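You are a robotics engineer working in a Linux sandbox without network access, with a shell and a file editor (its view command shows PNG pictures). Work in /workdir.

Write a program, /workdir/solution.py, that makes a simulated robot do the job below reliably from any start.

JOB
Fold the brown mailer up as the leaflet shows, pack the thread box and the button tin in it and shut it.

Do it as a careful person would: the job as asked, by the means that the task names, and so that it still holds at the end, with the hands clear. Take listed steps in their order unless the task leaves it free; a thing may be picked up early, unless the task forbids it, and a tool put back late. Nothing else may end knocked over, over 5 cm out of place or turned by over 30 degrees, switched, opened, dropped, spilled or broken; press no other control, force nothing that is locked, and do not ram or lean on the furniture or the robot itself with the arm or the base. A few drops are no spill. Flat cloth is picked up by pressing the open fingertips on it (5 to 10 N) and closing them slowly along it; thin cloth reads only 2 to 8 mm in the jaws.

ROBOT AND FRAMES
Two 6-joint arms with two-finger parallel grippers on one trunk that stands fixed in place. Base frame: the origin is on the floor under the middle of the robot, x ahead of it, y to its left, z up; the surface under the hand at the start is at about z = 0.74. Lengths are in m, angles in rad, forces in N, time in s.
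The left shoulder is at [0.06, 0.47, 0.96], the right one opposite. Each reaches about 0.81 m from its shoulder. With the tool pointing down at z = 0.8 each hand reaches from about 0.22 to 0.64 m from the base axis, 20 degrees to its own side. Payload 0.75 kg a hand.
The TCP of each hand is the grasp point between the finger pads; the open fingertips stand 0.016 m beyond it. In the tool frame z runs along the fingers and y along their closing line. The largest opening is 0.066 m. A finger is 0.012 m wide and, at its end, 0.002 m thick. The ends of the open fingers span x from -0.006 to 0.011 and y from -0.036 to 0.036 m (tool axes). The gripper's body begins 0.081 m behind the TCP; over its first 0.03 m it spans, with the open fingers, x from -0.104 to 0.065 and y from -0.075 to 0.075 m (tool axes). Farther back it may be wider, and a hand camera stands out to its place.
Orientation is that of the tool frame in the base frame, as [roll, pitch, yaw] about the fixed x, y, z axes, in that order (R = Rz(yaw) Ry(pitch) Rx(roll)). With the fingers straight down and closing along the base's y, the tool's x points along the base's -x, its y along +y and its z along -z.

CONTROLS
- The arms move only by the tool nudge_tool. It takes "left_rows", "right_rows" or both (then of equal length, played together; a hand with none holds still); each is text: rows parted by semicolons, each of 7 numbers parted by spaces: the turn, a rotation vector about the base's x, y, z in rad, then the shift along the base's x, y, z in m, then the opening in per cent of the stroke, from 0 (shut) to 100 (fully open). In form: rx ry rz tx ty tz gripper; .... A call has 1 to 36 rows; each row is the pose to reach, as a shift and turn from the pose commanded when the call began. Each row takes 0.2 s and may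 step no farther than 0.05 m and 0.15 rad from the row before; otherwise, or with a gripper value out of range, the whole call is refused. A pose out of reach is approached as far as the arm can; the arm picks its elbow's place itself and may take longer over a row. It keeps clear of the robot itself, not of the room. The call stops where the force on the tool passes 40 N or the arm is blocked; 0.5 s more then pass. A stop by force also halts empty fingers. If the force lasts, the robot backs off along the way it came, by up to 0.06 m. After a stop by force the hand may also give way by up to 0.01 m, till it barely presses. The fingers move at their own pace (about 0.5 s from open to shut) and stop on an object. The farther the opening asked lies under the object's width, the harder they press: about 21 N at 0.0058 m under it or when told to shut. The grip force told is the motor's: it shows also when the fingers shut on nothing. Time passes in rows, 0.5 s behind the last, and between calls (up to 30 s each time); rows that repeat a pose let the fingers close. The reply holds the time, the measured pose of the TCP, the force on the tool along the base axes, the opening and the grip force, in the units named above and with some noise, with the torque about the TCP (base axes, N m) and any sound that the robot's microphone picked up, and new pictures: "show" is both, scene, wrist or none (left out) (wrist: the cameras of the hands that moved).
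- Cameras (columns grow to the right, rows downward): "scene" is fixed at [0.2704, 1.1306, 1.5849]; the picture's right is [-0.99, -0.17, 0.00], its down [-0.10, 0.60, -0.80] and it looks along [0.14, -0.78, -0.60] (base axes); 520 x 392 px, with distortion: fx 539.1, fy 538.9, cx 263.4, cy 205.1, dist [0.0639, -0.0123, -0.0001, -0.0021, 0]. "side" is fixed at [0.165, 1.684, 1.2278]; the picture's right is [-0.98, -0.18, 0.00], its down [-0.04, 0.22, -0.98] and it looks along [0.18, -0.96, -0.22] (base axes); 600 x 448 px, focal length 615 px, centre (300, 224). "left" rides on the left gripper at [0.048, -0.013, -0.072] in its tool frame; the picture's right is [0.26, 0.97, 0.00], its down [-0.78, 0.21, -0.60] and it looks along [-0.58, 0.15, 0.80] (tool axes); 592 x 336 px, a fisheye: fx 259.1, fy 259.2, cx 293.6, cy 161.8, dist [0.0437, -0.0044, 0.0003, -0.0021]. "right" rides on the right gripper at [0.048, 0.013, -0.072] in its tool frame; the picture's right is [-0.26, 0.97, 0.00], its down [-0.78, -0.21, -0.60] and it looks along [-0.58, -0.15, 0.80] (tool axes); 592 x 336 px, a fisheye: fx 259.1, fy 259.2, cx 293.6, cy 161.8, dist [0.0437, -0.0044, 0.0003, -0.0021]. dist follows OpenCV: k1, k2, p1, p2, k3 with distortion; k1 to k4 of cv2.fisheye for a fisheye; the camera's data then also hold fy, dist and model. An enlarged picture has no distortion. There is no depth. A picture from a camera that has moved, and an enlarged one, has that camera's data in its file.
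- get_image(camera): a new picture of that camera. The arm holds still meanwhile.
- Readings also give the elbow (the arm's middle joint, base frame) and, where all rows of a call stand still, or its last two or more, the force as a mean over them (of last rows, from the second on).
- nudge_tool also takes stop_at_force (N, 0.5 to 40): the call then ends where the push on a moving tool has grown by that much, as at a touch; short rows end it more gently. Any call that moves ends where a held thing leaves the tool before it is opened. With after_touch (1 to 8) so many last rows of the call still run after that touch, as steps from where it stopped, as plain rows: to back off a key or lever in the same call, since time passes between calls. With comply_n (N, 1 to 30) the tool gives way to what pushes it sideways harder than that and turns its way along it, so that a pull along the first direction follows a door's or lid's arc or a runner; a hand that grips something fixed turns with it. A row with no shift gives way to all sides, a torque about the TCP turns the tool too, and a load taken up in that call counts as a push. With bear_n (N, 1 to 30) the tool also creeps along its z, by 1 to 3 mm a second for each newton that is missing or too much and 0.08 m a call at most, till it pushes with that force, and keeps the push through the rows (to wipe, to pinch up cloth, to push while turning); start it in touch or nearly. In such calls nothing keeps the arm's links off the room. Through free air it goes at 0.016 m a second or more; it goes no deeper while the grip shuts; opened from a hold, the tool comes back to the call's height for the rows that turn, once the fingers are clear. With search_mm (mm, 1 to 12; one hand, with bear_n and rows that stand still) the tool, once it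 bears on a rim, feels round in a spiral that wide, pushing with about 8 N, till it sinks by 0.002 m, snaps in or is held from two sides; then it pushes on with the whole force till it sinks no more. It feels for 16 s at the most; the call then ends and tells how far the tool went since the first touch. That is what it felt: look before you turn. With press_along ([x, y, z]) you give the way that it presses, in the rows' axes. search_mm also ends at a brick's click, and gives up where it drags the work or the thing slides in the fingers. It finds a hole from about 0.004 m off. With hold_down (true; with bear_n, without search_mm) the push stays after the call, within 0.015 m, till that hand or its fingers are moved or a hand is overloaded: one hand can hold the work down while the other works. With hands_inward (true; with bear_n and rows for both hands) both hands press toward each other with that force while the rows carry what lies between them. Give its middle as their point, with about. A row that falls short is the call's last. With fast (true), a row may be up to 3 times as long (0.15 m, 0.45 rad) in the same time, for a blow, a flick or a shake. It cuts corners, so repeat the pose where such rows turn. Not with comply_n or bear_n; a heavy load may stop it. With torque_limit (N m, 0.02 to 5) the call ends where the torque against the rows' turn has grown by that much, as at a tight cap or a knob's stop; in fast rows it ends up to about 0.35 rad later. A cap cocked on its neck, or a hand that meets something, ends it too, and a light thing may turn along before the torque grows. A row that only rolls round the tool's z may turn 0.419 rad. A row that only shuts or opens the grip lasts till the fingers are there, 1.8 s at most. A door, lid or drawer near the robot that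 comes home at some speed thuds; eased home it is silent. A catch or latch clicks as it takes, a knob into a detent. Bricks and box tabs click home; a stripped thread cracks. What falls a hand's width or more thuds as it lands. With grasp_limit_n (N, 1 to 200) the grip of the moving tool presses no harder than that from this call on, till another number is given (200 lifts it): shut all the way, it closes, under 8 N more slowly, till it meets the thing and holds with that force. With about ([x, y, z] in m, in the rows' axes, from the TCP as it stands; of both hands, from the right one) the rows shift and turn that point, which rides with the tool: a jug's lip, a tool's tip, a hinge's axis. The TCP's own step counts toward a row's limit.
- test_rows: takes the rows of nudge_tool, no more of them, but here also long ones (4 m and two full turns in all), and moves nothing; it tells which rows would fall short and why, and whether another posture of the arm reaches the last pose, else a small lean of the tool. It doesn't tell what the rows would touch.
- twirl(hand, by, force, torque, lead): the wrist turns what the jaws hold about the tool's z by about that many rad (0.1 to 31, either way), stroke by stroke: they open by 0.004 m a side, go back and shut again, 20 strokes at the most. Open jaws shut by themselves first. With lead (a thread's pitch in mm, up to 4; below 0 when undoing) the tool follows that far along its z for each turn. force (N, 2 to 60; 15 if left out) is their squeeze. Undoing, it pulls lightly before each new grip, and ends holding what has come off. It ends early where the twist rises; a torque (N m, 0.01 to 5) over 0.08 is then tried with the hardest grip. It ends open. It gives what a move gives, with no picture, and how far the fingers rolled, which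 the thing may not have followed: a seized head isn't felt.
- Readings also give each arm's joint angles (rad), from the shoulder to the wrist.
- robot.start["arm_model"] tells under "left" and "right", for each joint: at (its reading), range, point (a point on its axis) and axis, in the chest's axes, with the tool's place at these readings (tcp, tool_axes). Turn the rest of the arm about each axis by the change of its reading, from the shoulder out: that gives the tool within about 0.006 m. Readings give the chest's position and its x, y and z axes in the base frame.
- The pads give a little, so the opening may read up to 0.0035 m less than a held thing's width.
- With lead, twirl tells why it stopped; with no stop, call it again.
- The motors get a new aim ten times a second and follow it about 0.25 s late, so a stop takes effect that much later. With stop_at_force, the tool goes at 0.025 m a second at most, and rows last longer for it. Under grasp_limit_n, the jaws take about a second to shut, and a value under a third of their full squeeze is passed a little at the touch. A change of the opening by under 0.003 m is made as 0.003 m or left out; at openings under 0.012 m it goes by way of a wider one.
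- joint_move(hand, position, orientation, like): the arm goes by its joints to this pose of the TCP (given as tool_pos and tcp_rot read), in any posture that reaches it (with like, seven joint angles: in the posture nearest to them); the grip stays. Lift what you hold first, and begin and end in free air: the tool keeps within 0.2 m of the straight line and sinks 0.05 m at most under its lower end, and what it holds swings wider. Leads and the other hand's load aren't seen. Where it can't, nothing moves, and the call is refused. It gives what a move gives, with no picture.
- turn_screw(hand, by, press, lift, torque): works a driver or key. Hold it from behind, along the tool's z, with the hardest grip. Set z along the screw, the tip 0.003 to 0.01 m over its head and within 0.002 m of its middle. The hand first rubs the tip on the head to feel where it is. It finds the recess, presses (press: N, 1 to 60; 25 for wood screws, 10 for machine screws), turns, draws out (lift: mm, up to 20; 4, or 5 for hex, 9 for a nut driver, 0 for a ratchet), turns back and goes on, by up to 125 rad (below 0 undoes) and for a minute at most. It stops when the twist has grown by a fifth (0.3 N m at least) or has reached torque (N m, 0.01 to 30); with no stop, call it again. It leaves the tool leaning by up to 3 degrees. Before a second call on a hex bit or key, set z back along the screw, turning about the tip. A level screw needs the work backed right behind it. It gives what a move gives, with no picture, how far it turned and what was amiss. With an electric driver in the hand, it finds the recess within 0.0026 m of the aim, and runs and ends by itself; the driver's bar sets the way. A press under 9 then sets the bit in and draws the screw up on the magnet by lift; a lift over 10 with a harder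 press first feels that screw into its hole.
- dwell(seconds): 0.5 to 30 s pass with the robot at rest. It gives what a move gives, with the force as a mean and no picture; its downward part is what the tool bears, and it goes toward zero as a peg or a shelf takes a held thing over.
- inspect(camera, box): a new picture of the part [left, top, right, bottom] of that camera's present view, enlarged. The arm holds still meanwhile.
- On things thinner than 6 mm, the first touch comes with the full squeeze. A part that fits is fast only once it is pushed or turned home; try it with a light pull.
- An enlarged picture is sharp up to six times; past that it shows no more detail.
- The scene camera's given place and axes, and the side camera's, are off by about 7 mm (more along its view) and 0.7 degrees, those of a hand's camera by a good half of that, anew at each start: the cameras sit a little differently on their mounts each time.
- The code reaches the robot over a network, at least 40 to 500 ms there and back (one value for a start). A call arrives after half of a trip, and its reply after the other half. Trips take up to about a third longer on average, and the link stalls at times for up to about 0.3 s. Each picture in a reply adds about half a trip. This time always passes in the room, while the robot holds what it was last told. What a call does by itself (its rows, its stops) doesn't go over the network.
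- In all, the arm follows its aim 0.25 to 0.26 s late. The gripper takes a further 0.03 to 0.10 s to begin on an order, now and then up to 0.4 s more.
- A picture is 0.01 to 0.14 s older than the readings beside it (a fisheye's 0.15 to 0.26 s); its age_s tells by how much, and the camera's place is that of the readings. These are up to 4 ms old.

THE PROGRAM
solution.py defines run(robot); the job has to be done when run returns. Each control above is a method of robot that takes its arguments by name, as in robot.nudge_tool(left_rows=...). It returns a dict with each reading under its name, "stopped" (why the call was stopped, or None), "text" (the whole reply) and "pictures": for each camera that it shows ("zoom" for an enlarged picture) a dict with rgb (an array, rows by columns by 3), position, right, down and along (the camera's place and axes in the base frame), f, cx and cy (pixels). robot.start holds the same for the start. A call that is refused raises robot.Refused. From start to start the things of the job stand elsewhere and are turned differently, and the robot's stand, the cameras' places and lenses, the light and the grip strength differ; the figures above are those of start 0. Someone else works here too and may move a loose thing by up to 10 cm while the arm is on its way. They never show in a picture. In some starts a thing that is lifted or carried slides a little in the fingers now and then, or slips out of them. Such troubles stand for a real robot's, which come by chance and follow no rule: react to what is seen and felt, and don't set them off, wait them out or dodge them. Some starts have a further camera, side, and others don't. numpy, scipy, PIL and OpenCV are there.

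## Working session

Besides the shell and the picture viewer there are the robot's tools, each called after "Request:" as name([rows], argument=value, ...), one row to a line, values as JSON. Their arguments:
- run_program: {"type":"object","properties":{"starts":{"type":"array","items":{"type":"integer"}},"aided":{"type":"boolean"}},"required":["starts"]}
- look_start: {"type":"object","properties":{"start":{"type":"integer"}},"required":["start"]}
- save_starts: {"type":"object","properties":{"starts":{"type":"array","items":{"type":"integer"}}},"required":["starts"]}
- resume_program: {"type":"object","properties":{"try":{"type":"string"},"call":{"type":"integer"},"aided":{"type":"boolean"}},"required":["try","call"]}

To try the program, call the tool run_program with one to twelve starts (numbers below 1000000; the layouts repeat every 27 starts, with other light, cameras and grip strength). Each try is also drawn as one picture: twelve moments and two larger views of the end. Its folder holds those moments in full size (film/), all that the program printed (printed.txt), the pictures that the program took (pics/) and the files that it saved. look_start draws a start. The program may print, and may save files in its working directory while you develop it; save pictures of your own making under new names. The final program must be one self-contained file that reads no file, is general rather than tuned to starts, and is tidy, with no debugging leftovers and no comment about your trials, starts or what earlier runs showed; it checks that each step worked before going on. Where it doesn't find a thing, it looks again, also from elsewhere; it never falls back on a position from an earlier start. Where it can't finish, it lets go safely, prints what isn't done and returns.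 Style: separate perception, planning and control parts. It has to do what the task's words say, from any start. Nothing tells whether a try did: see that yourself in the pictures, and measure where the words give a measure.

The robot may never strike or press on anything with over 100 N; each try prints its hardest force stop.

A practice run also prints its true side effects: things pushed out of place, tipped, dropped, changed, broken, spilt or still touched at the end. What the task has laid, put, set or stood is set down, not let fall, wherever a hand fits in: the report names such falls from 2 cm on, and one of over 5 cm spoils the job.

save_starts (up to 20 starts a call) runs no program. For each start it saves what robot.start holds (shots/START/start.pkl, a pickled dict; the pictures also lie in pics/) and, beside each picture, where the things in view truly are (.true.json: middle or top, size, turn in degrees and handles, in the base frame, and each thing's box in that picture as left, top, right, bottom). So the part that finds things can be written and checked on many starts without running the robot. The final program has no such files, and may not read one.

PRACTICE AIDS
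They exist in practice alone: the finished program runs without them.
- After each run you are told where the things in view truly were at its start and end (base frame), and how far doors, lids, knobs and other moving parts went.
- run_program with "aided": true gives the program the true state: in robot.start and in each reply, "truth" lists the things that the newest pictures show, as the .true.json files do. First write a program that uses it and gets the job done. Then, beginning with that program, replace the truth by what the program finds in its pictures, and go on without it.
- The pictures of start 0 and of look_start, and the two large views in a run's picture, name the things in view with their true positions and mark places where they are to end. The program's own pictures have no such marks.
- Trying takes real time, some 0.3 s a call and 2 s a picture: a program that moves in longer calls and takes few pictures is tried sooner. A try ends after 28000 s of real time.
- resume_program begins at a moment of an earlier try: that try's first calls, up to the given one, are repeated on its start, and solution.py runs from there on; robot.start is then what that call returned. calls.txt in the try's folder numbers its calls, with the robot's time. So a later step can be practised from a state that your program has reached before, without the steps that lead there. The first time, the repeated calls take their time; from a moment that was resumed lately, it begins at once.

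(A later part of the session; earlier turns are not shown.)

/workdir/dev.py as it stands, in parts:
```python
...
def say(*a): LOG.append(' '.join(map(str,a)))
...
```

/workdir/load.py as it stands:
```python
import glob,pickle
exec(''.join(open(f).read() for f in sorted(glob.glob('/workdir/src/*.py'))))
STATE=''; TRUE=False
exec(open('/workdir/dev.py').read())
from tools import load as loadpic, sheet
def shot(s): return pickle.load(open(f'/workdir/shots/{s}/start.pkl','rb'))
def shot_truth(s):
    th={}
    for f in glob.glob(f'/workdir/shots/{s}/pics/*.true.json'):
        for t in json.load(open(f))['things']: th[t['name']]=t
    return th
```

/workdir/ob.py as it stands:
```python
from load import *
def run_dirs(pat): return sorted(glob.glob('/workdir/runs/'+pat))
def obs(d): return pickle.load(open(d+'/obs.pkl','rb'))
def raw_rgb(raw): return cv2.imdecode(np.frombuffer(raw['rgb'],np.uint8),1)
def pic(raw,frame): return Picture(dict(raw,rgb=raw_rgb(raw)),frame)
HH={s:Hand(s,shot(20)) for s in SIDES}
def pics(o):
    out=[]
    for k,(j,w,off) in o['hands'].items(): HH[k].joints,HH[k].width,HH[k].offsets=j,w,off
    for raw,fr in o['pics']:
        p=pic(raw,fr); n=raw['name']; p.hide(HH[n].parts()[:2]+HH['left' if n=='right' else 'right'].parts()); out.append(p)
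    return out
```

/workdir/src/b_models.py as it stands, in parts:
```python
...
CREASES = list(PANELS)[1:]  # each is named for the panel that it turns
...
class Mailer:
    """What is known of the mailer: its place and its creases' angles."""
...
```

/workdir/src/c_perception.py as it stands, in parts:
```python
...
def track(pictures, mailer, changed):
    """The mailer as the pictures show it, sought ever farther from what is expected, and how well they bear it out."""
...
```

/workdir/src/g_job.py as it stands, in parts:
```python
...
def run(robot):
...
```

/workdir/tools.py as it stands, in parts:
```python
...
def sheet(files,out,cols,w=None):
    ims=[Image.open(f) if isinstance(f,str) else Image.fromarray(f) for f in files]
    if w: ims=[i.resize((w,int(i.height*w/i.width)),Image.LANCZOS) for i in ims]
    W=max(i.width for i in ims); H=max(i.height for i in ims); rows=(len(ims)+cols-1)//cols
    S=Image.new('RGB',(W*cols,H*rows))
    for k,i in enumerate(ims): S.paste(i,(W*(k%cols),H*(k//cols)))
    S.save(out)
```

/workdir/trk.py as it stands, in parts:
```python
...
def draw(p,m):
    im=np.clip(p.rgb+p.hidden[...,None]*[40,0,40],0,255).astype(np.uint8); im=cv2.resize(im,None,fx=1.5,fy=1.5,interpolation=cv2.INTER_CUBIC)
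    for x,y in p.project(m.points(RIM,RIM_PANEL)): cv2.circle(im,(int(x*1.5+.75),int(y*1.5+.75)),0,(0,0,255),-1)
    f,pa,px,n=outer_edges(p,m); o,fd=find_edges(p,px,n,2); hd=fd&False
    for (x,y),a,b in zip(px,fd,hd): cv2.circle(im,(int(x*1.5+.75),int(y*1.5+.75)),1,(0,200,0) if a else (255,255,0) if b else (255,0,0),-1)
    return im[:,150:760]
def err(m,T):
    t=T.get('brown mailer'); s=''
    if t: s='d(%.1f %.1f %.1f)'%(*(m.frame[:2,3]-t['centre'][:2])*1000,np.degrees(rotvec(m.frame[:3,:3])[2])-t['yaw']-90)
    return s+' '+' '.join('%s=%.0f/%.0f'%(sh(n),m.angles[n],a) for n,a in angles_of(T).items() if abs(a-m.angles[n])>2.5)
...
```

Request:
run_program(starts=[28,34,35,50,3,12], aided=true)

```text
start 28: the program ran to its end; ended at 1026 s after 527 calls; force stops 0; side effects: none; picture: runs/064_start28/film.png
truly, at the start (base frame, m): brown mailer middle [0.313, 0.189, 0.741], turned -86.0 degrees; thread box middle [0.367, -0.094, 0.753], turned -76.0 degrees; brown mailer inside top [0.317, 0.19, 0.743], turned -86.0 degrees; button tin middle [0.286, -0.119, 0.752], turned -62.0 degrees; brown mailer left back ear middle [0.384, 0.303, 0.741], turned to 0.0 degrees (shut 90.0, open 0.0); brown mailer left outer wall middle [0.304, 0.307, 0.741], turned to -0.0 degrees (shut 90.0, open 0.0); brown mailer left wall top middle [0.301, 0.34, 0.741], turned to -0.0 degrees (shut 90.0, open 0.0); brown mailer back wall middle [0.394, 0.196, 0.741], turned to -0.0 degrees (shut 90.0, open 0.0); brown mailer left inner wall middle [0.299, 0.372, 0.741], turned to -0.0 degrees (shut 90.0, open 0.0); brown mailer left lid wing middle [0.466, 0.3, 0.741], turned to 0.0 degrees (shut 90.0, open 0.0); brown mailer left front ear middle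 [0.225, 0.29, 0.741], turned to -0.0 degrees (shut 90.0, open 0.0); brown mailer lid middle [0.473, 0.202, 0.741], turned to -0.0 degrees (shut 90.0, open 0.0); brown mailer front wall middle [0.233, 0.183, 0.741], turned to 0.0 degrees (shut 90.0, open 0.0); brown mailer right inner wall middle [0.327, 0.007, 0.741], turned to -0.0 degrees (shut 90.0, open 0.0); goods tray middle [0.329, -0.106, 0.746], turned -72.0 degrees; brown mailer right wall top middle [0.325, 0.039, 0.741], turned to -0.0 degrees (shut 90.0, open 0.0)
truly, at the end (base frame, m): brown mailer middle [0.349, 0.095, 0.741], turned -90.0 degrees; thread box middle [0.354, 0.142, 0.752], turned 170.0 degrees; brown mailer inside top [0.353, 0.095, 0.743], turned -90.0 degrees; button tin middle [0.351, 0.071, 0.751], turned -153.0 degrees; brown mailer left wall top middle [0.349, 0.181, 0.801], turned to 82.9 degrees (shut 90.0, open 0.0); brown mailer right wall top middle [0.349, 0.01, 0.801], turned to 88.6 degrees (shut 90.0, open 0.0); brown mailer left lid wing middle [0.35, 0.173, 0.777], turned to 89.0 degrees (shut 90.0, open 0.0); brown mailer left outer wall middle [0.349, 0.184, 0.771], turned to 89.6 degrees (shut 90.0, open 0.0); brown mailer left inner wall middle [0.349, 0.177, 0.773], turned to 96.4 degrees (shut 90.0, open 0.0); brown mailer right lid wing middle [0.35, 0.018, 0.777], turned to 89.0 degrees (shut 90.0, open 0.0); brown mailer left back ear middle [0.377, 0.181, 0.769], turned to 89.5 degrees (shut 90.0, open 0.0); brown mailer right outer wall middle [0.349, 0.007, 0.771], turned to 89.5 degrees (shut 90.0, open 0.0); brown mailer right inner wall middle [0.349, 0.014, 0.772], turned to 90.7 degrees (shut 90.0, open 0.0); brown mailer right back ear middle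 [0.377, 0.01, 0.769], turned to 89.5 degrees (shut 90.0, open 0.0); brown mailer left front ear middle [0.319, 0.18, 0.77], turned to 89.4 degrees (shut 90.0, open 0.0); brown mailer right front ear middle [0.32, 0.01, 0.77], turned to 89.4 degrees (shut 90.0, open 0.0)
truly, parts that move: brown mailer left back ear turns from 90 (shut) to 0 (open) degrees: 0 at the start, -38.2 to 152.5 on the way, 89.5 at the end; brown mailer left outer wall turns from 90 (shut) to 0 (open) degrees: -0 at the start, -1 to 90.4 on the way, 89.6 at the end; brown mailer left wall top turns from 90 (shut) to 0 (open) degrees: -0 at the start, -11 to 98.3 on the way, 82.9 at the end; brown mailer back wall turns from 90 (shut) to 0 (open) degrees: -0 at the start, -0 to 150.9 on the way, 91.3 at the end; brown mailer left inner wall turns from 90 (shut) to 0 (open) degrees: -0 at the start, -13.2 to 111.6 on the way, 96.4 at the end; brown mailer left lid wing turns from 90 (shut) to 0 (open) degrees: 0 at the start, 0 to 158.7 on the way, 89 at the end; brown mailer left front ear turns from 90 (shut) to 0 (open) degrees: -0 at the start, -21.5 to 156.4 on the way, 89.4 at the end; brown mailer lid turns from 90 (shut) to 0 (open) degrees: -0 at the start, -2.6 to 91.4 on the way, 91.4 at the end
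step 20 DONE

start 34: the program ran to its end; ended at 945 s after 459 calls; force stops 0; side effects: parcel front is still touched; parcel thread is still touched; picture: runs/064_start34/film.png
truly, at the start (base frame, m): brown mailer middle [0.328, 0.25, 0.741], turned -79.0 degrees; thread box middle [0.426, -0.107, 0.753], turned 51.0 degrees; brown mailer inside top [0.332, 0.251, 0.743], turned -79.0 degrees; button tin middle [0.496, -0.156, 0.752], turned 65.0 degrees; brown mailer left back ear middle [0.386, 0.371, 0.741], turned to 0.0 degrees (shut 90.0, open 0.0); brown mailer right inner wall middle [0.363, 0.071, 0.741], turned to -0.0 degrees (shut 90.0, open 0.0); brown mailer left lid wing middle [0.468, 0.377, 0.741], turned to 0.0 degrees (shut 90.0, open 0.0); brown mailer left outer wall middle [0.306, 0.366, 0.741], turned to -0.0 degrees (shut 90.0, open 0.0); brown mailer right wall top middle [0.357, 0.102, 0.741], turned to -0.0 degrees (shut 90.0, open 0.0); brown mailer left wall top middle [0.3, 0.398, 0.741], turned to -0.0 degrees (shut 90.0, open 0.0); brown mailer back wall middle [0.408, 0.266, 0.741], turned to -0.0 degrees (shut 90.0, open 0.0); goods tray middle [0.459, -0.13, 0.746], turned 55.0 degrees; brown mailer left inner wall middle [0.294, 0.43, 0.741], turned to -0.0 degrees (shut 90.0, open 0.0); brown mailer lid middle [0.486, 0.281, 0.741], turned to -0.0 degrees (shut 90.0, open 0.0); brown mailer right outer wall middle [0.351, 0.134, 0.741], turned to -0.0 degrees (shut 90.0, open 0.0); brown mailer right front ear middle [0.271, 0.13, 0.741], turned to -0.0 degrees (shut 90.0, open 0.0)
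truly, at the end (base frame, m): brown mailer middle [0.363, 0.104, 0.745], turned -90.0 degrees; thread box middle [0.428, -0.209, 0.833], turned 51.0 degrees; brown mailer inside top [0.367, 0.104, 0.746], turned -90.0 degrees; button tin middle [0.496, -0.156, 0.752], turned 65.0 degrees; brown mailer front wall middle [0.31, 0.104, 0.771], turned to 90.3 degrees (shut 90.0, open 0.0); brown mailer left front ear middle [0.332, 0.189, 0.771], turned to 89.5 degrees (shut 90.0, open 0.0); brown mailer left wall top middle [0.359, 0.189, 0.804], turned to 80.4 degrees (shut 90.0, open 0.0); brown mailer left inner wall middle [0.361, 0.186, 0.776], turned to 98.8 degrees (shut 90.0, open 0.0); brown mailer left outer wall middle [0.361, 0.193, 0.774], turned to 89.6 degrees (shut 90.0, open 0.0); brown mailer left back ear middle [0.39, 0.19, 0.775], turned to 89.5 degrees (shut 90.0, open 0.0); brown mailer back wall middle [0.413, 0.105, 0.777], turned to 89.5 degrees (shut 90.0, open 0.0); brown mailer right front ear middle [0.333, 0.019, 0.771], turned to 89.4 degrees (shut 90.0, open 0.0); brown mailer lid middle [0.409, 0.105, 0.857], turned to 0.2 degrees (shut 90.0, open 0.0); brown mailer right inner wall middle [0.362, 0.023, 0.776], turned to 95.8 degrees (shut 90.0, open 0.0); brown mailer right wall top middle [0.36, 0.019, 0.804], turned to 83.5 degrees (shut 90.0, open 0.0); brown mailer right outer wall middle [0.362, 0.016, 0.774], turned to 89.6 degrees (shut 90.0, open 0.0)
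truly, parts that move: brown mailer left back ear turns from 90 (shut) to 0 (open) degrees: 0 at the start, -64.5 to 154.8 on the way, 89.5 at the end; brown mailer right inner wall turns from 90 (shut) to 0 (open) degrees: -0 at the start, -0 to 111.8 on the way, 95.8 at the end; brown mailer left lid wing turns from 90 (shut) to 0 (open) degrees: 0 at the start, 0 to 28.4 on the way, 11.2 at the end; brown mailer left outer wall turns from 90 (shut) to 0 (open) degrees: -0 at the start, -0.4 to 90.4 on the way, 89.6 at the end; brown mailer right wall top turns from 90 (shut) to 0 (open) degrees: -0 at the start, -0 to 97.9 on the way, 83.5 at the end; brown mailer left wall top turns from 90 (shut) to 0 (open) degrees: -0 at the start, -11.2 to 98.3 on the way, 80.4 at the end; brown mailer back wall turns from 90 (shut) to 0 (open) degrees: -0 at the start, -0 to 158.2 on the way, 89.5 at the end; brown mailer left inner wall turns from 90 (shut) to 0 (open) degrees: -0 at the start, -13.2 to 110.6 on the way, 98.8 at the end
step 12 FAILURE ValueError need at least one array to concatenate experiment:2044 go:2037 carry_out:1889 pack:1808 fetch:1803 prepare:1721 bring:1715 hold:1696 observe:1651 measure:2017 measure:1656 track:201

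start 35: the program ran to its end; ended at 746 s after 375 calls; force stops 0; side effects: none; picture: runs/064_start35/film.png
truly, at the start (base frame, m): brown mailer middle [0.404, 0.17, 0.741], turned -85.0 degrees; thread box middle [0.561, -0.13, 0.753], turned -106.0 degrees; brown mailer inside top [0.408, 0.171, 0.743], turned -85.0 degrees; button tin middle [0.478, -0.113, 0.752], turned -92.0 degrees; brown mailer front wall middle [0.324, 0.163, 0.741], turned to 0.0 degrees (shut 90.0, open 0.0); brown mailer right inner wall middle [0.421, -0.012, 0.741], turned to -0.0 degrees (shut 90.0, open 0.0); brown mailer right wall top middle [0.418, 0.02, 0.741], turned to -0.0 degrees (shut 90.0, open 0.0); brown mailer right front ear middle [0.335, 0.056, 0.741], turned to -0.0 degrees (shut 90.0, open 0.0); brown mailer left front ear middle [0.315, 0.27, 0.741], turned to -0.0 degrees (shut 90.0, open 0.0); brown mailer right outer wall middle [0.415, 0.053, 0.741], turned to -0.0 degrees (shut 90.0, open 0.0); goods tray middle [0.522, -0.122, 0.746], turned -102.0 degrees; brown mailer left outer wall middle [0.393, 0.288, 0.741], turned to -0.0 degrees (shut 90.0, open 0.0); brown mailer back wall middle [0.485, 0.178, 0.741], turned to -0.0 degrees (shut 90.0, open 0.0); brown mailer left wall top middle [0.39, 0.32, 0.741], turned to -0.0 degrees (shut 90.0, open 0.0); brown mailer right back ear middle [0.493, 0.071, 0.741], turned to 0.0 degrees (shut 90.0, open 0.0); brown mailer left back ear middle [0.473, 0.285, 0.741], turned to 0.0 degrees (shut 90.0, open 0.0)
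truly, at the end (base frame, m): brown mailer middle [0.265, 0.151, 0.793], turned -151.0 degrees; thread box middle [0.561, -0.13, 0.753], turned -106.0 degrees; brown mailer inside top [0.266, 0.149, 0.789], turned -151.0 degrees; button tin middle [0.478, -0.113, 0.752], turned -92.0 degrees; brown mailer left front ear middle [0.354, 0.168, 0.821], turned to 86.8 degrees (shut 90.0, open 0.0); brown mailer left outer wall middle [0.371, 0.186, 0.793], turned to 44.5 degrees (shut 90.0, open 0.0); brown mailer left wall top middle [0.402, 0.177, 0.793], turned to 1.1 degrees (shut 90.0, open 0.0); brown mailer front wall middle [0.279, 0.124, 0.843], turned to 91.1 degrees (shut 90.0, open 0.0); brown mailer left inner wall middle [0.433, 0.168, 0.793], turned to 1.2 degrees (shut 90.0, open 0.0); brown mailer left back ear middle [0.353, 0.169, 0.764], turned to 87.0 degrees (shut 90.0, open 0.0); brown mailer back wall middle [0.279, 0.126, 0.741], turned to 91.2 degrees (shut 90.0, open 0.0); brown mailer right front ear middle [0.204, 0.085, 0.82], turned to 89.5 degrees (shut 90.0, open 0.0); brown mailer left lid wing middle [0.403, 0.106, 0.755], turned to 6.7 degrees (shut 90.0, open 0.0); brown mailer right inner wall middle [0.209, 0.084, 0.792], turned to 95.2 degrees (shut 90.0, open 0.0); brown mailer right outer wall middle [0.202, 0.082, 0.792], turned to 89.6 degrees (shut 90.0, open 0.0); brown mailer right wall top middle [0.219, 0.057, 0.791], turned to 84.0 degrees (shut 90.0, open 0.0)
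truly, parts that move: brown mailer front wall turns from 90 (shut) to 0 (open) degrees: 0 at the start, 0 to 142.9 on the way, 91.1 at the end; brown mailer right inner wall turns from 90 (shut) to 0 (open) degrees: -0 at the start, -0 to 110.8 on the way, 95.2 at the end; brown mailer right wall top turns from 90 (shut) to 0 (open) degrees: -0 at the start, -0 to 98 on the way, 84 at the end; brown mailer right front ear turns from 90 (shut) to 0 (open) degrees: -0 at the start, -13.4 to 149.6 on the way, 89.5 at the end; brown mailer left front ear turns from 90 (shut) to 0 (open) degrees: -0 at the start, -13.4 to 152 on the way, 86.8 at the end; brown mailer right outer wall turns from 90 (shut) to 0 (open) degrees: -0 at the start, -0 to 90.4 on the way, 89.6 at the end; brown mailer left outer wall turns from 90 (shut) to 0 (open) degrees: -0 at the start, -0.1 to 87.8 on the way, 44.5 at the end; brown mailer back wall turns from 90 (shut) to 0 (open) degrees: -0 at the start, -0 to 149.5 on the way, 91.2 at the end
step 11 FAILURE Failure the mailer is not to be made out experiment:2044 go:2037 carry_out:1892 recover:2030 recover:1736 observe:1653

start 50: the program ran to its end; ended at 966 s after 504 calls; force stops 1, the hardest at 40 N; side effects: parcel left back ear is still touched; picture: runs/064_start50/film.png
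truly, at the start (base frame, m): brown mailer middle [0.25, 0.172, 0.741], turned -102.0 degrees; thread box middle [0.335, -0.087, 0.753], turned 9.0 degrees; brown mailer inside top [0.254, 0.171, 0.743], turned -102.0 degrees; button tin middle [0.354, -0.17, 0.752], turned 23.0 degrees; brown mailer left lid wing middle [0.428, 0.235, 0.741], turned to 0.0 degrees (shut 90.0, open 0.0); brown mailer left back ear middle [0.351, 0.26, 0.741], turned to 0.0 degrees (shut 90.0, open 0.0); brown mailer lid middle [0.407, 0.138, 0.741], turned to -0.0 degrees (shut 90.0, open 0.0); goods tray middle [0.344, -0.126, 0.746], turned 13.0 degrees; brown mailer back wall middle [0.33, 0.155, 0.741], turned to -0.0 degrees (shut 90.0, open 0.0); brown mailer left outer wall middle [0.275, 0.287, 0.741], turned to -0.0 degrees (shut 90.0, open 0.0); brown mailer right lid wing middle [0.387, 0.042, 0.741], turned to 0.0 degrees (shut 90.0, open 0.0); brown mailer tuck flap middle [0.481, 0.123, 0.741], turned to -0.0 degrees (shut 90.0, open 0.0); brown mailer left wall top middle [0.282, 0.319, 0.741], turned to -0.0 degrees (shut 90.0, open 0.0); brown mailer right back ear middle [0.306, 0.05, 0.741], turned to 0.0 degrees (shut 90.0, open 0.0); brown mailer left inner wall middle [0.288, 0.351, 0.741], turned to -0.0 degrees (shut 90.0, open 0.0); brown mailer right inner wall middle [0.212, -0.007, 0.741], turned to -0.0 degrees (shut 90.0, open 0.0)
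truly, at the end (base frame, m): brown mailer middle [0.355, 0.101, 0.746], turned -87.0 degrees; thread box middle [0.335, -0.087, 0.753], turned 9.0 degrees; brown mailer inside top [0.359, 0.101, 0.748], turned -87.0 degrees; button tin middle [0.354, -0.17, 0.752], turned 23.0 degrees; brown mailer left back ear middle [0.378, 0.189, 0.768], turned to 88.4 degrees (shut 90.0, open 0.0); brown mailer left front ear middle [0.319, 0.186, 0.771], turned to 89.6 degrees (shut 90.0, open 0.0); brown mailer left outer wall middle [0.349, 0.219, 0.742], turned to 4.2 degrees (shut 90.0, open 0.0); brown mailer left wall top middle [0.347, 0.252, 0.742], turned to 0.8 degrees (shut 90.0, open 0.0); brown mailer left lid wing middle [0.39, 0.207, 0.849], turned to 6.5 degrees (shut 90.0, open 0.0); brown mailer back wall middle [0.405, 0.105, 0.776], turned to 92.8 degrees (shut 90.0, open 0.0); brown mailer left inner wall middle [0.346, 0.284, 0.744], turned to 0.7 degrees (shut 90.0, open 0.0); brown mailer front wall middle [0.301, 0.1, 0.775], turned to 85.2 degrees (shut 90.0, open 0.0); brown mailer lid middle [0.397, 0.109, 0.855], turned to 4.2 degrees (shut 90.0, open 0.0); brown mailer right lid wing middle [0.402, 0.011, 0.861], turned to -2.3 degrees (shut 90.0, open 0.0); brown mailer tuck flap middle [0.387, 0.113, 0.93], turned to 0.0 degrees (shut 90.0, open 0.0); brown mailer right back ear middle [0.386, 0.019, 0.778], turned to 89.5 degrees (shut 90.0, open 0.0)
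truly, parts that move: brown mailer left lid wing turns from 90 (shut) to 0 (open) degrees: 0 at the start, 0 to 11.9 on the way, 6.5 at the end; brown mailer left back ear turns from 90 (shut) to 0 (open) degrees: 0 at the start, -34.5 to 158.2 on the way, 88.4 at the end; brown mailer lid turns from 90 (shut) to 0 (open) degrees: -0 at the start, -0 to 7.5 on the way, 4.2 at the end; brown mailer back wall turns from 90 (shut) to 0 (open) degrees: -0 at the start, -0 to 149.9 on the way, 92.8 at the end; brown mailer left outer wall turns from 90 (shut) to 0 (open) degrees: -0 at the start, -0.1 to 4.3 on the way, 4.2 at the end; brown mailer right lid wing turns from 90 (shut) to 0 (open) degrees: 0 at the start, -6.6 to 1 on the way, -2.3 at the end; brown mailer tuck flap turns from 90 (shut) to 0 (open) degrees: -0 at the start, -0 to -0 on the way, 0 at the end; brown mailer left wall top turns from 90 (shut) to 0 (open) degrees: -0 at the start, -0 to 1.3 on the way, 0.8 at the end
step 9 FAILURE Failure a move was refused: it found no way there; nothing moved experiment:2044 go:2037 carry_out:1894

start 3: the program ran to its end; ended at 1010 s after 502 calls; force stops 0; side effects: none; picture: runs/064_start3/film.png
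truly, at the start (base frame, m): brown mailer middle [0.373, 0.159, 0.741], turned -85.0 degrees; thread box middle [0.475, -0.242, 0.753], turned 131.0 degrees; brown mailer inside top [0.377, 0.16, 0.743], turned -85.0 degrees; button tin middle [0.535, -0.183, 0.752], turned 145.0 degrees; brown mailer front wall middle [0.292, 0.152, 0.741], turned to 0.0 degrees (shut 90.0, open 0.0); brown mailer right front ear middle [0.304, 0.045, 0.741], turned to -0.0 degrees (shut 90.0, open 0.0); brown mailer right outer wall middle [0.384, 0.042, 0.741], turned to -0.0 degrees (shut 90.0, open 0.0); brown mailer right wall top middle [0.387, 0.009, 0.741], turned to -0.0 degrees (shut 90.0, open 0.0); brown mailer back wall middle [0.454, 0.167, 0.741], turned to -0.0 degrees (shut 90.0, open 0.0); brown mailer right back ear middle [0.462, 0.06, 0.741], turned to 0.0 degrees (shut 90.0, open 0.0); brown mailer left front ear middle [0.284, 0.259, 0.741], turned to -0.0 degrees (shut 90.0, open 0.0); brown mailer right inner wall middle [0.39, -0.023, 0.741], turned to -0.0 degrees (shut 90.0, open 0.0); brown mailer left outer wall middle [0.362, 0.277, 0.741], turned to -0.0 degrees (shut 90.0, open 0.0); brown mailer left back ear middle [0.442, 0.274, 0.741], turned to 0.0 degrees (shut 90.0, open 0.0); brown mailer left wall top middle [0.359, 0.31, 0.741], turned to -0.0 degrees (shut 90.0, open 0.0); brown mailer lid middle [0.533, 0.174, 0.741], turned to -0.0 degrees (shut 90.0, open 0.0)
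truly, at the end (base frame, m): brown mailer middle [0.332, 0.08, 0.741], turned -88.0 degrees; thread box middle [0.336, 0.126, 0.752], turned 172.0 degrees; brown mailer inside top [0.336, 0.08, 0.743], turned -88.0 degrees; button tin middle [0.334, 0.054, 0.751], turned 149.0 degrees; brown mailer right wall top middle [0.336, -0.006, 0.801], turned to 83.0 degrees (shut 90.0, open 0.0); brown mailer left wall top middle [0.329, 0.165, 0.801], turned to 84.4 degrees (shut 90.0, open 0.0); brown mailer right lid wing middle [0.337, 0.002, 0.777], turned to 89.0 degrees (shut 90.0, open 0.0); brown mailer left lid wing middle [0.33, 0.157, 0.777], turned to 89.0 degrees (shut 90.0, open 0.0); brown mailer right outer wall middle [0.336, -0.009, 0.771], turned to 89.6 degrees (shut 90.0, open 0.0); brown mailer right inner wall middle [0.336, -0.002, 0.773], turned to 96.3 degrees (shut 90.0, open 0.0); brown mailer left outer wall middle [0.328, 0.168, 0.771], turned to 89.5 degrees (shut 90.0, open 0.0); brown mailer left inner wall middle [0.329, 0.161, 0.773], turned to 94.9 degrees (shut 90.0, open 0.0); brown mailer left back ear middle [0.357, 0.166, 0.769], turned to 89.5 degrees (shut 90.0, open 0.0); brown mailer right back ear middle [0.364, -0.004, 0.769], turned to 89.5 degrees (shut 90.0, open 0.0); brown mailer right front ear middle [0.307, -0.007, 0.77], turned to 89.4 degrees (shut 90.0, open 0.0); brown mailer left front ear middle [0.299, 0.163, 0.77], turned to 89.4 degrees (shut 90.0, open 0.0)
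truly, parts that move: brown mailer front wall turns from 90 (shut) to 0 (open) degrees: 0 at the start, 0 to 143.9 on the way, 89.2 at the end; brown mailer right front ear turns from 90 (shut) to 0 (open) degrees: -0 at the start, -16.1 to 152 on the way, 89.4 at the end; brown mailer right outer wall turns from 90 (shut) to 0 (open) degrees: -0 at the start, -0.1 to 90.5 on the way, 89.6 at the end; brown mailer right wall top turns from 90 (shut) to 0 (open) degrees: -0 at the start, -0 to 98.3 on the way, 83 at the end; brown mailer back wall turns from 90 (shut) to 0 (open) degrees: -0 at the start, -0 to 150.7 on the way, 91.2 at the end; brown mailer right back ear turns from 90 (shut) to 0 (open) degrees: 0 at the start, -37.5 to 150.3 on the way, 89.5 at the end; brown mailer left front ear turns from 90 (shut) to 0 (open) degrees: -0 at the start, -16.1 to 148.8 on the way, 89.4 at the end; brown mailer right inner wall turns from 90 (shut) to 0 (open) degrees: -0 at the start, -0 to 111.3 on the way, 96.3 at the end
step 19 FAILURE Failure it did not hold experiment:2044 go:2037 carry_out:1894

start 12: the program ran to its end; ended at 685 s after 409 calls; force stops 0; side effects: none; picture: runs/064_start12/film.png
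truly, at the start (base frame, m): brown mailer middle [0.401, 0.162, 0.741], turned -75.0 degrees; thread box middle [0.439, -0.202, 0.753], turned 7.0 degrees; brown mailer inside top [0.404, 0.163, 0.743], turned -75.0 degrees; button tin middle [0.456, -0.285, 0.752], turned 21.0 degrees; brown mailer front wall middle [0.323, 0.141, 0.741], turned to 0.0 degrees (shut 90.0, open 0.0); brown mailer back wall middle [0.479, 0.183, 0.741], turned to -0.0 degrees (shut 90.0, open 0.0); brown mailer left outer wall middle [0.37, 0.276, 0.741], turned to -0.0 degrees (shut 90.0, open 0.0); brown mailer left front ear middle [0.296, 0.245, 0.741], turned to -0.0 degrees (shut 90.0, open 0.0); brown mailer left back ear middle [0.449, 0.286, 0.741], turned to 0.0 degrees (shut 90.0, open 0.0); brown mailer left wall top middle [0.361, 0.307, 0.741], turned to -0.0 degrees (shut 90.0, open 0.0); brown mailer right outer wall middle [0.431, 0.048, 0.741], turned to -0.0 degrees (shut 90.0, open 0.0); brown mailer right front ear middle [0.352, 0.037, 0.741], turned to -0.0 degrees (shut 90.0, open 0.0); brown mailer right back ear middle [0.505, 0.079, 0.741], turned to 0.0 degrees (shut 90.0, open 0.0); brown mailer left inner wall middle [0.353, 0.338, 0.741], turned to -0.0 degrees (shut 90.0, open 0.0); brown mailer right wall top middle [0.44, 0.016, 0.741], turned to -0.0 degrees (shut 90.0, open 0.0); brown mailer lid middle [0.555, 0.204, 0.741], turned to -0.0 degrees (shut 90.0, open 0.0)
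truly, at the end (base frame, m): brown mailer middle [0.32, 0.197, 0.742], turned -123.0 degrees; thread box middle [0.439, -0.202, 0.753], turned 7.0 degrees; brown mailer inside top [0.323, 0.195, 0.743], turned -123.0 degrees; button tin middle [0.456, -0.285, 0.752], turned 21.0 degrees; brown mailer left front ear middle [0.331, 0.317, 0.769], turned to -0.7 degrees (shut 90.0, open 0.0); brown mailer front wall middle [0.273, 0.227, 0.77], turned to 82.4 degrees (shut 90.0, open 0.0); brown mailer left outer wall middle [0.384, 0.296, 0.742], turned to 0.2 degrees (shut 90.0, open 0.0); brown mailer left wall top middle [0.401, 0.324, 0.742], turned to 0.0 degrees (shut 90.0, open 0.0); brown mailer left inner wall middle [0.418, 0.351, 0.742], turned to 0.0 degrees (shut 90.0, open 0.0); brown mailer left back ear middle [0.444, 0.245, 0.749], turned to -2.1 degrees (shut 90.0, open 0.0); goods tray middle [0.447, -0.241, 0.746], turned 11.0 degrees; brown mailer left lid wing middle [0.504, 0.196, 0.774], turned to 10.1 degrees (shut 90.0, open 0.0); brown mailer back wall middle [0.388, 0.154, 0.75], turned to 15.0 degrees (shut 90.0, open 0.0); brown mailer right front ear middle [0.215, 0.136, 0.769], turned to -0.7 degrees (shut 90.0, open 0.0); brown mailer lid middle [0.452, 0.112, 0.77], turned to -0.5 degrees (shut 90.0, open 0.0); brown mailer right outer wall middle [0.257, 0.097, 0.742], turned to 0.0 degrees (shut 90.0, open 0.0)
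truly, parts that move: brown mailer front wall turns from 90 (shut) to 0 (open) degrees: 0 at the start, 0 to 141.9 on the way, 82.4 at the end; brown mailer back wall turns from 90 (shut) to 0 (open) degrees: -0 at the start, -0 to 149.2 on the way, 15 at the end; brown mailer left outer wall turns from 90 (shut) to 0 (open) degrees: -0 at the start, -0 to 2.7 on the way, 0.2 at the end; brown mailer left front ear turns from 90 (shut) to 0 (open) degrees: -0 at the start, -11.3 to -0 on the way, -0.7 at the end; brown mailer left back ear turns from 90 (shut) to 0 (open) degrees: 0 at the start, -31.1 to 0.1 on the way, -2.1 at the end; brown mailer left wall top turns from 90 (shut) to 0 (open) degrees: -0 at the start, -0 to -0 on the way, 0 at the end; brown mailer right outer wall turns from 90 (shut) to 0 (open) degrees: -0 at the start, -2.8 to 2.8 on the way, 0 at the end; brown mailer right front ear turns from 90 (shut) to 0 (open) degrees: -0 at the start, -11.3 to -0 on the way, -0.7 at the end
step 4 FAILURE Failure the mailer is not to be made out experiment:2044 go:2037 carry_out:1892 recover:2030 recover:1736 observe:1653
```

```bash
cd /workdir
cat > sy.py <<'E'
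import sys,re,glob
a=sys.argv+[0,99]
if len(sys.argv)==3: a=sys.argv+[99]
for d in sorted(glob.glob('runs/'+a[1])):
    print('==',d[5:]); k=0
    for l in open(d+'/say.txt'):
        if l[0]=='#': k=int(l[1:].split()[0])
        l=re.sub(r' [LR][TI]=9\d/(8\d|9\d)','',l); l=re.sub(r' [LR][FB]E=(7[5-9]|8\d|9\d)/(8\d|9\d)','',l)
        if int(a[2])<=k<=int(a[3]) and '(left tool)' not in l: print(l.rstrip()[:170])
E
python3 sy.py 064_start3 17; python3 sy.py 064_start35 9;  python3 sy.py 064_start50 4; python3 sy.py 064_start12 2
```

```text
== 064_start3
#17 [435] t838 fold the right wing in
 O[450] q0.83 (348 83 y3) d(4 8 0)  RW=86/87
#18 [450] t876 shut the lid
 O[466] q0.96 (337 85 y3) d(4 7 0)  lid=82/? tuck=87/? LW=68/89 RW=82/89
#19 [466] t915 press the lid home
 O[475] q0.97 (336 86 y3) d(3 7 0)  lid=84/? LW=68/89 RW=82/89
 O[484] q0.96 (335 87 y3) d(3 8 1)  lid=82/? LW=68/89 RW=82/89
 O[493] q0.96 (335 87 y3) d(3 8 1)  lid=84/? LW=68/89 RW=82/89
 O[502] q0.95 (336 87 y3) d(4 7 1)  lid=82/? LW=68/89 RW=82/89
FAILURE Failure it did not hold experiment:2044 go:2037 carry_out:1894
== 064_start35
#9 [255] t497 roll the right side in
 O[259] q0.96 (374 86 y-0) d(-4 2 -0)
 O[266] q0.98 (373 87 y-0) d(-5 2 -0)  back=89/88
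  [275] heard click
 O[280] q0.98 (373 92 y0) d(-6 3 -1)  back=89/88
#10 [280] t554 raise the left side
 O[287] q0.98 (373 88 y0) d(-5 3 0)
 O[297] q0.97 (372 81 y0) d(-6 1 -1)
 O[311] q0.92 (380 65 y-4) d(-7 -1 -0)  LO=46/?
#11 [311] t599 roll the left side in
 O[315] q0.77 (357 97 y4) d(-11 -0 -1)  front=48/90 back=85/88 lid=5/-0 LO=52/? LT=-14/? LFE=28/87 RBE=65/89 RW=-8/-1
 O[322] q0.73 (361 99 y4) d(-7 2 -1)  LO=52/46 LT=-13/1 RBE=64/89 RW=-2/-1
 RECOVER[326] the fingers shut on nothing prepare:1725 hold:1691 hold_front:1217 pinch:1207
 O[333] q0.56 (384 104 y11) d(-6 2 -1)  LO=45/45 LT=-12/1 LI=15/1 LFE=90/? RFE=120/90 RBE=60/?
 O[337] q0.61 (384 104 y11) d(-6 2 -1)  front=-0/91 LO=45/45 LT=-1/1 LFE=120/87 RT=101/84 RI=86/95 RFE=117/90
 O[341] q0.56 (384 104 y11) d(-6 2 -1)  front=-42/91 LO=45/45 LT=-5/1 LI=8/1 LFE=-24/87 RT=101/84 RI=86/95 RFE=108/90
 O[355] q0.29 (355 91 y3) d(90 -60 64) t91 front=64/91 back=123/91 lid=90/12 LO=95/44 LT=0/1 LI=12/1 LFE=4/87 LW=65/7 RO=99/? RT=122/84 RI=109/? RFE=32/? RW=-10/?
 O[359] q0.25 (355 91 y4) d(90 -60 65) t91 front=-27/91 back=115/91 lid=53/12 tuck=-7/1 LO=76/44 LT=29/1 LI=12/1 LFE=-12/87 LW=59/7 RO=103/? RT=122/84 RI=72/? RFE=16/90 R
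 O[363] q0.21 (354 91 y4) d(89 -60 65) t91 front=-35/91 back=133/91 lid=43/12 LO=76/44 LT=21/1 LI=21/1 LFE=-12/87 LW=74/7 RO=101/90 RT=124/84 RI=59/95 RFE=8/90 RW=5/-2
 RECOVER[363] the mailer is not to be made out prepare:1721 bring:1711 observe:1653
 O[367] q0.37 (359 93 y1) d(94 -58 62) t91 front=46/91 back=109/91 lid=48/12 LO=115/44 LT=-21/1 LI=-8/1 LFE=-23/87 LW=-18/7 RO=108/? RT=105/84 RI=91/? RFE=66/? RBE=96/? R
 O[371] q0.25 (355 90 y4) d(90 -61 65) t91 front=-25/91 back=118/91 lid=66/12 tuck=-13/1 LO=76/44 LT=31/1 LI=9/1 LFE=-8/87 LW=69/7 RO=102/? RT=119/84 RI=80/? RFE=16/90 RW
 O[375] q0.21 (354 90 y4) d(89 -61 65) t91 front=-38/91 back=134/91 lid=41/12 tuck=12/1 LO=75/44 LT=31/1 LI=9/1 LFE=-12/87 LW=73/7 RO=102/90 RT=118/84 RI=67/95 RFE=3/90 R
FAILURE Failure the mailer is not to be made out experiment:2044 go:2037 carry_out:1892 recover:2030 recover:1736 observe:1653
== 064_start50
#4 [144] t274 fold the left back ear in
 O[150] q0.97 (336 203 y5) d(2 -3 -0)
 O[159] q0.97 (352 211 y1) d(2 -4 -1)
 O[166] q0.97 (352 212 y1) d(1 -3 -1)
 O[172] q0.93 (352 211 y2) d(1 -5 -0)
 O[185] q0.88 (347 207 y3) d(1 -5 -1)  back=67/62 lid=-0/6
#5 [185] t345 fold the left front ear in
 RECOVER[186] a move was refused: it found no way there; nothing moved fold_ear:1761 fold_ear:1408 travel:1180 travel:1134 anchor:1084 call:1075
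 O[195] q0.94 (345 207 y3) d(0 -3 -1)  lid=6/6 LT=-4/-0 RT=-12/1 RI=14/0
 O[204] q0.94 (352 212 y2) d(1 -4 -0)  RT=-12/1 RI=14/0
 O[211] q0.95 (352 213 y1) d(1 -3 -1)  RT=-12/1 RI=14/0
 O[217] q0.95 (351 211 y2) d(1 -5 -0)  RT=-12/1 RI=14/0
 O[227] q0.93 (367 204 y-5) d(0 -5 -1)  front=87/86 LFE=0/? RT=-12/1 RI=14/0
 O[233] q0.93 (367 205 y-5) d(1 -3 -1)  RT=-12/1 RI=14/0
 O[241] q0.96 (350 213 y1) d(-2 -4 -1)  RT=-12/1 RI=14/0
 O[248] q0.94 (352 215 y1) d(1 -3 -1)  RT=-12/1 RI=14/0
 O[254] q0.95 (351 212 y2) d(1 -5 0)  RT=-13/1 RI=14/0
 O[264] q0.90 (353 211 y1) d(1 -5 -1)  front=75/74 LFE=86/? RT=-12/1 RI=14/0
#6 [264] t498 fold the right back ear in
 O[270] q0.95 (352 211 y1) d(1 -3 -0)  RT=-12/1 RI=14/0
 O[281] q0.95 (355 221 y-1) d(2 -1 -1)
 O[291] q0.88 (356 222 y-1) d(3 -1 -1)  back=67/67
#7 [291] t541 fold the right front ear in
 RECOVER[293] a move was refused: it found no way there; nothing moved fold_ear:1761 fold_ear:1408 travel:1180 travel:1134 anchor:1084 call:1075
 O[303] q0.95 (354 220 y-1) d(1 -3 -1)  LT=-6/1 RT=-19/1 RI=20/?
 O[310] q0.94 (358 218 y-0) d(3 -2 -1)  LT=-6/1
 O[320] q0.95 (357 219 y-0) d(3 -1 -1)  front=87/86 LT=-6/1
#8 [320] t606 raise the right side
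 O[333] q0.96 (356 220 y-0) d(1 -0 -1)  LT=-5/1 RO=50/48 RI=19/1
#9 [333] t627 roll the right side in
 O[337] q0.90 (354 93 y-1) d(1 -1 -1)  LT=-6/1 RI=18/1
 O[344] q0.93 (355 94 y-1) d(2 0 -1)  back=78/77 LT=-6/1 RI=17/1
 O[369] q0.72 (348 112 y-1) d(1 12 -1)  back=90/92 LT=-9/1 RO=60/? RI=50/83 RW=0/-6
 O[376] q0.96 (346 96 y-2) d(-0 -3 -1)  back=77/? LT=-4/1 RO=53/52 RT=50/34 RI=50/72
 O[385] q0.90 (357 99 y-0) d(2 1 -1)  RI=50/71
 O[392] q0.94 (356 101 y-0) d(1 2 -1)  back=77/77 RI=50/71
  [396] row 4 (right hand): the force on the tool passed its limit
 RECOVER[396] a move was refused: it found no way there; nothing moved roll_side:1776 roll_side:1441 anchor:1084 call:1075
 O[406] q0.92 (356 98 y-0) d(-0 -2 -0)  RT=51/35 RI=47/70
 O[416] q0.96 (352 102 y-2) d(2 1 -1)  RI=47/70
 O[423] q0.98 (351 103 y-2) d(1 2 -1)  back=77/77 RI=47/70
 O[450] q0.79 (346 101 y-0) d(0 1 -1) t3 back=90/93 RO=34/?
 O[458] q0.78 (341 97 y-1) d(0 -2 -0)  back=79/? lid=17/5 LW=-5/6 RO=39/? RT=49/34 RI=56/71
 O[467] q0.97 (357 103 y-0) d(1 2 -1)  back=73/74 lid=6/6 LW=5/6 RI=55/71
 O[474] q1.00 (355 104 y-0) d(-1 2 -0)  back=77/77 RI=56/71
 O[501] q0.85 (354 105 y1) d(-1 4 -2) t3 back=92/93 RO=32/?
FAILURE Failure a move was refused: it found no way there; nothing moved experiment:2044 go:2037 carry_out:1894
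== 064_start12
#2 [293] t469 lift the back wall
 O[299] q0.99 (450 203 y0) d(0 -2 0)  RT=-5/0 RI=6/-0 RFE=-2/-1
 O[307] q0.86 (371 220 y-0) d(-0 -1 -0)  RT=-6/0
 O[314] q0.80 (369 220 y-0) d(-1 -1 -0)  RT=-5/0 RI=7/-0
 O[324] q0.88 (372 209 y1) d(1 -3 -0)  RT=-5/0 RI=6/-0
 O[348] q0.73 (369 204 y-2) d(-4 1 0)  front=84/83 back=44/44 LW=12/11 RT=-5/1 RI=7/0
#3 [348] t553 fold the back wall
 O[354] q0.74 (371 200 y-1) d(-1 -1 1)  RT=-5/1 RI=7/0
 O[360] q0.74 (372 199 y-1) d(2 -1 -0)  RT=-5/1 RI=7/0
 O[369] q0.80 (358 199 y4) d(-0 -0 1)  front=39/83 back=87/88 lid=1/1 RI=6/0 RFE=27/-1 RBE=12/-13
#4 [369] t596 fold the left back ear in
 O[375] q0.81 (357 197 y3) d(-0 -1 -0)  RFE=27/-1 RBE=12/-13
 O[389] q0.15 (349 182 y-22) d(29 -15 11)  front=41/82 back=78/15 LBE=-12/-2 RBE=12/-2
 O[393] q0.16 (342 181 y-25) d(22 -16 8)  front=56/82 back=83/15 LBE=-11/-2 RI=6/-1 RFE=27/-1 RBE=1/-2
 O[397] q0.15 (336 186 y-27) d(16 -11 6)  front=59/82 back=85/15 LBE=-16/-2 RI=6/-1 RFE=27/-1 RBE=12/-2
 RECOVER[397] the mailer is not to be made out prepare:1721 bring:1711 observe:1653
 O[401] q0.19 (376 160 y-11) d(56 -37 22)  front=42/82 back=-6/15 lid=57/-0 tuck=111/1 LO=-12/0 LT=17/0 LI=21/0 LFE=4/-1 LBE=-27/-2 LW=106/10 RO=80/? RI=-13/? RFE=4/? RBE
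 O[405] q0.14 (344 189 y27) d(24 -8 60)  front=14/82 back=-24/15 lid=90/-0 tuck=61/1 LO=75/0 LT=-52/0 LI=-93/0 LFE=16/-1 LBE=14/-2 LW=78/10 RO=25/0 RT=-22/-1 RI=9/-1 RFE=
 O[409] q0.19 (336 194 y-28) d(16 -3 5)  front=-9/82 back=-12/15 lid=60/-0 tuck=57/1 LO=-4/0 LT=69/0 LI=-73/0 LFE=65/-1 LBE=97/-2 LW=120/10 RO=6/0 RT=16/-1 RI=115/-1 RFE=
FAILURE Failure the mailer is not to be made out experiment:2044 go:2037 carry_out:1892 recover:2030 recover:1736 observe:1653
```

```bash
cd /workdir && python3 sy.py 064_start12 0 1; python3 sy.py 064_start34 3 4;  python3 sy.py 064_start50 3 3; python3 - <<'E'
from ob import *
for s,c in((12,369),(35,315)):
    print([(k,o['call']) for k,o in enumerate(obs(f'runs/064_start{s}')) if abs(o['call']-c)<25])
E
```

```text
== 064_start12
 O[35] q0.98 (400 161 y15) d(-1 -1 0)
#0 [35] t60 prise the front wall up
 O[51] q1.00 (449 222 y8) d(1 -1 -0)
 RECOVER[53] the right hand cannot reach [0.5 0.1 0.7] prepare:1725 hold:1691 hold_flat:1210 touch_down:1197
 O[60] q0.75 (448 221 y8) d(1 -1 1)
 O[76] q1.00 (439 202 y7) d(1 -2 -0)
 O[91] q1.00 (441 217 y6) d(1 -1 1)
 O[106] q0.99 (440 217 y6) d(0 -1 1)
 O[121] q1.00 (441 215 y5) d(1 -1 0)
 O[136] q0.99 (440 216 y5) d(1 -0 0)
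 O[152] q0.99 (441 213 y5) d(-0 -1 -0)
 RECOVER[152] the mailer does not stay in its place prepare:1729
 O[156] q0.78 (442 213 y5) d(1 -1 -0)  RI=5/-0
 O[170] q0.99 (439 215 y5) d(0 -1 1)  RI=5/-0
 O[185] q0.99 (441 212 y5) d(0 -1 -0)  RI=5/-0
 O[198] q0.99 (437 215 y4) d(0 -1 0)  RI=5/-0
 O[212] q1.00 (439 214 y4) d(1 -2 0)  RI=6/-0
 O[228] q0.99 (441 213 y4) d(1 -2 -0)  RI=6/-0
 O[234] q1.00 (438 208 y4) d(1 -2 0)  RT=-5/0 RI=6/-0
 RECOVER[234] the mailer does not stay in its place prepare:1729
 O[240] q0.78 (436 205 y4) d(-0 -2 -0)  RT=-5/0 RI=6/-0
 O[256] q1.00 (442 213 y4) d(0 -3 -0)  RT=-5/0 RI=7/-0
 O[262] q1.00 (441 210 y5) d(2 -2 1)  RT=-5/0 RI=6/-0
 O[283] q1.00 (445 209 y3) d(1 -1 0)  front=21/17 RI=7/-0
#1 [283] t442 fold the front wall
 O[293] q1.00 (451 206 y1) d(1 -1 1)  front=84/84 LFE=-2/-1 RT=-5/0 RI=7/-0 RFE=-7/-1
== 064_start34
#3 [153] t304 fold the back wall
 O[159] q0.95 (352 207 y-1) d(-1 -2 0)
 O[166] q0.92 (350 206 y-1) d(-2 -2 -1)
 O[177] q0.91 (325 207 y9) d(-2 -1 -0)  front=84/69 back=94/96 lid=2/0 LBE=-33/-34 RBE=-30/-34
#4 [177] t360 fold the left back ear in
 O[183] q0.97 (326 204 y9) d(-1 -2 -0)  front=70/?
 O[191] q0.99 (357 213 y0) d(-2 -1 -1)
 O[198] q0.98 (358 213 y0) d(-1 -1 -1)
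 O[204] q0.98 (355 213 y1) d(-4 -1 -0)
 O[214] q0.95 (333 210 y10) d(-2 -1 0)  back=96/96 LBE=-6/-10
 O[220] q0.94 (333 209 y10) d(-1 -1 0)
 O[229] q0.98 (355 214 y0) d(-2 -1 -1)
 O[236] q0.98 (356 213 y1) d(-1 -2 -0)
 O[242] q0.96 (353 214 y1) d(-2 -0 0)
 O[252] q0.92 (352 211 y1) d(-2 -2 0)  back=85/85
== 064_start50
#3 [123] t228 fold the back wall
 O[129] q0.94 (352 206 y-0) d(2 -3 -0)
 O[135] q0.90 (350 203 y0) d(1 -5 -1)
 O[144] q0.97 (335 202 y5) d(0 -5 -1)  back=89/88 lid=-0/1 RBE=-11/-15
[(25, 348), (26, 354), (27, 360), (28, 369), (29, 375), (30, 389), (31, 393)]
[(31, 297), (32, 311), (33, 315), (34, 322), (35, 333), (36, 337)]
```

```bash
cd /workdir && cat > trk1.py <<'E'
# trk1.py RUN_startN:k ... : overlays of the tracker's result for single observations
from trk import *
ims=[]
for a in sys.argv[1:]:
    r,k=a.split(':'); o=obs('runs/'+r)[int(k)]; P=pics(o); M=Mailer(o['frame'],{n:o['angles'][n] for n in CREASES}); m,q=track(P,M,o['changed'])
    print(a,o['call'],'q%.2f'%q,err(m,o['truth'])); ims+=[draw(p,m) for p in P]
sheet(ims,'v/a.png',min(3,len(ims)) if len(ims)!=4 else 2)
E
python3 trk1.py 064_start12:25 064_start12:27 064_start12:28 064_start35:33 064_start12:2
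```

```text
064_start12:25 348 q0.72 d(-4.2 1.1 0.5) RT=-5/1 RI=7/0
064_start12:27 360 q0.74 d(1.9 -1.0 -0.0) RT=-5/1 RI=7/0
064_start12:28 369 q0.79 d(-0.1 -0.2 1.1) front=38/83 RT=-4/1 RI=6/0 RFE=29/-1 RBE=12/-13
064_start35:33 315 q0.76 d(-11.2 -0.5 -1.5) front=48/90 back=85/88 lid=6/-0 tuck=-3/0 LFE=28/87 RT=92/84 RI=90/95 RFE=83/89 RBE=66/89 RW=-8/-1
064_start12:2 60 q0.75 d(0.8 -1.3 0.6) LI=3/-0
```

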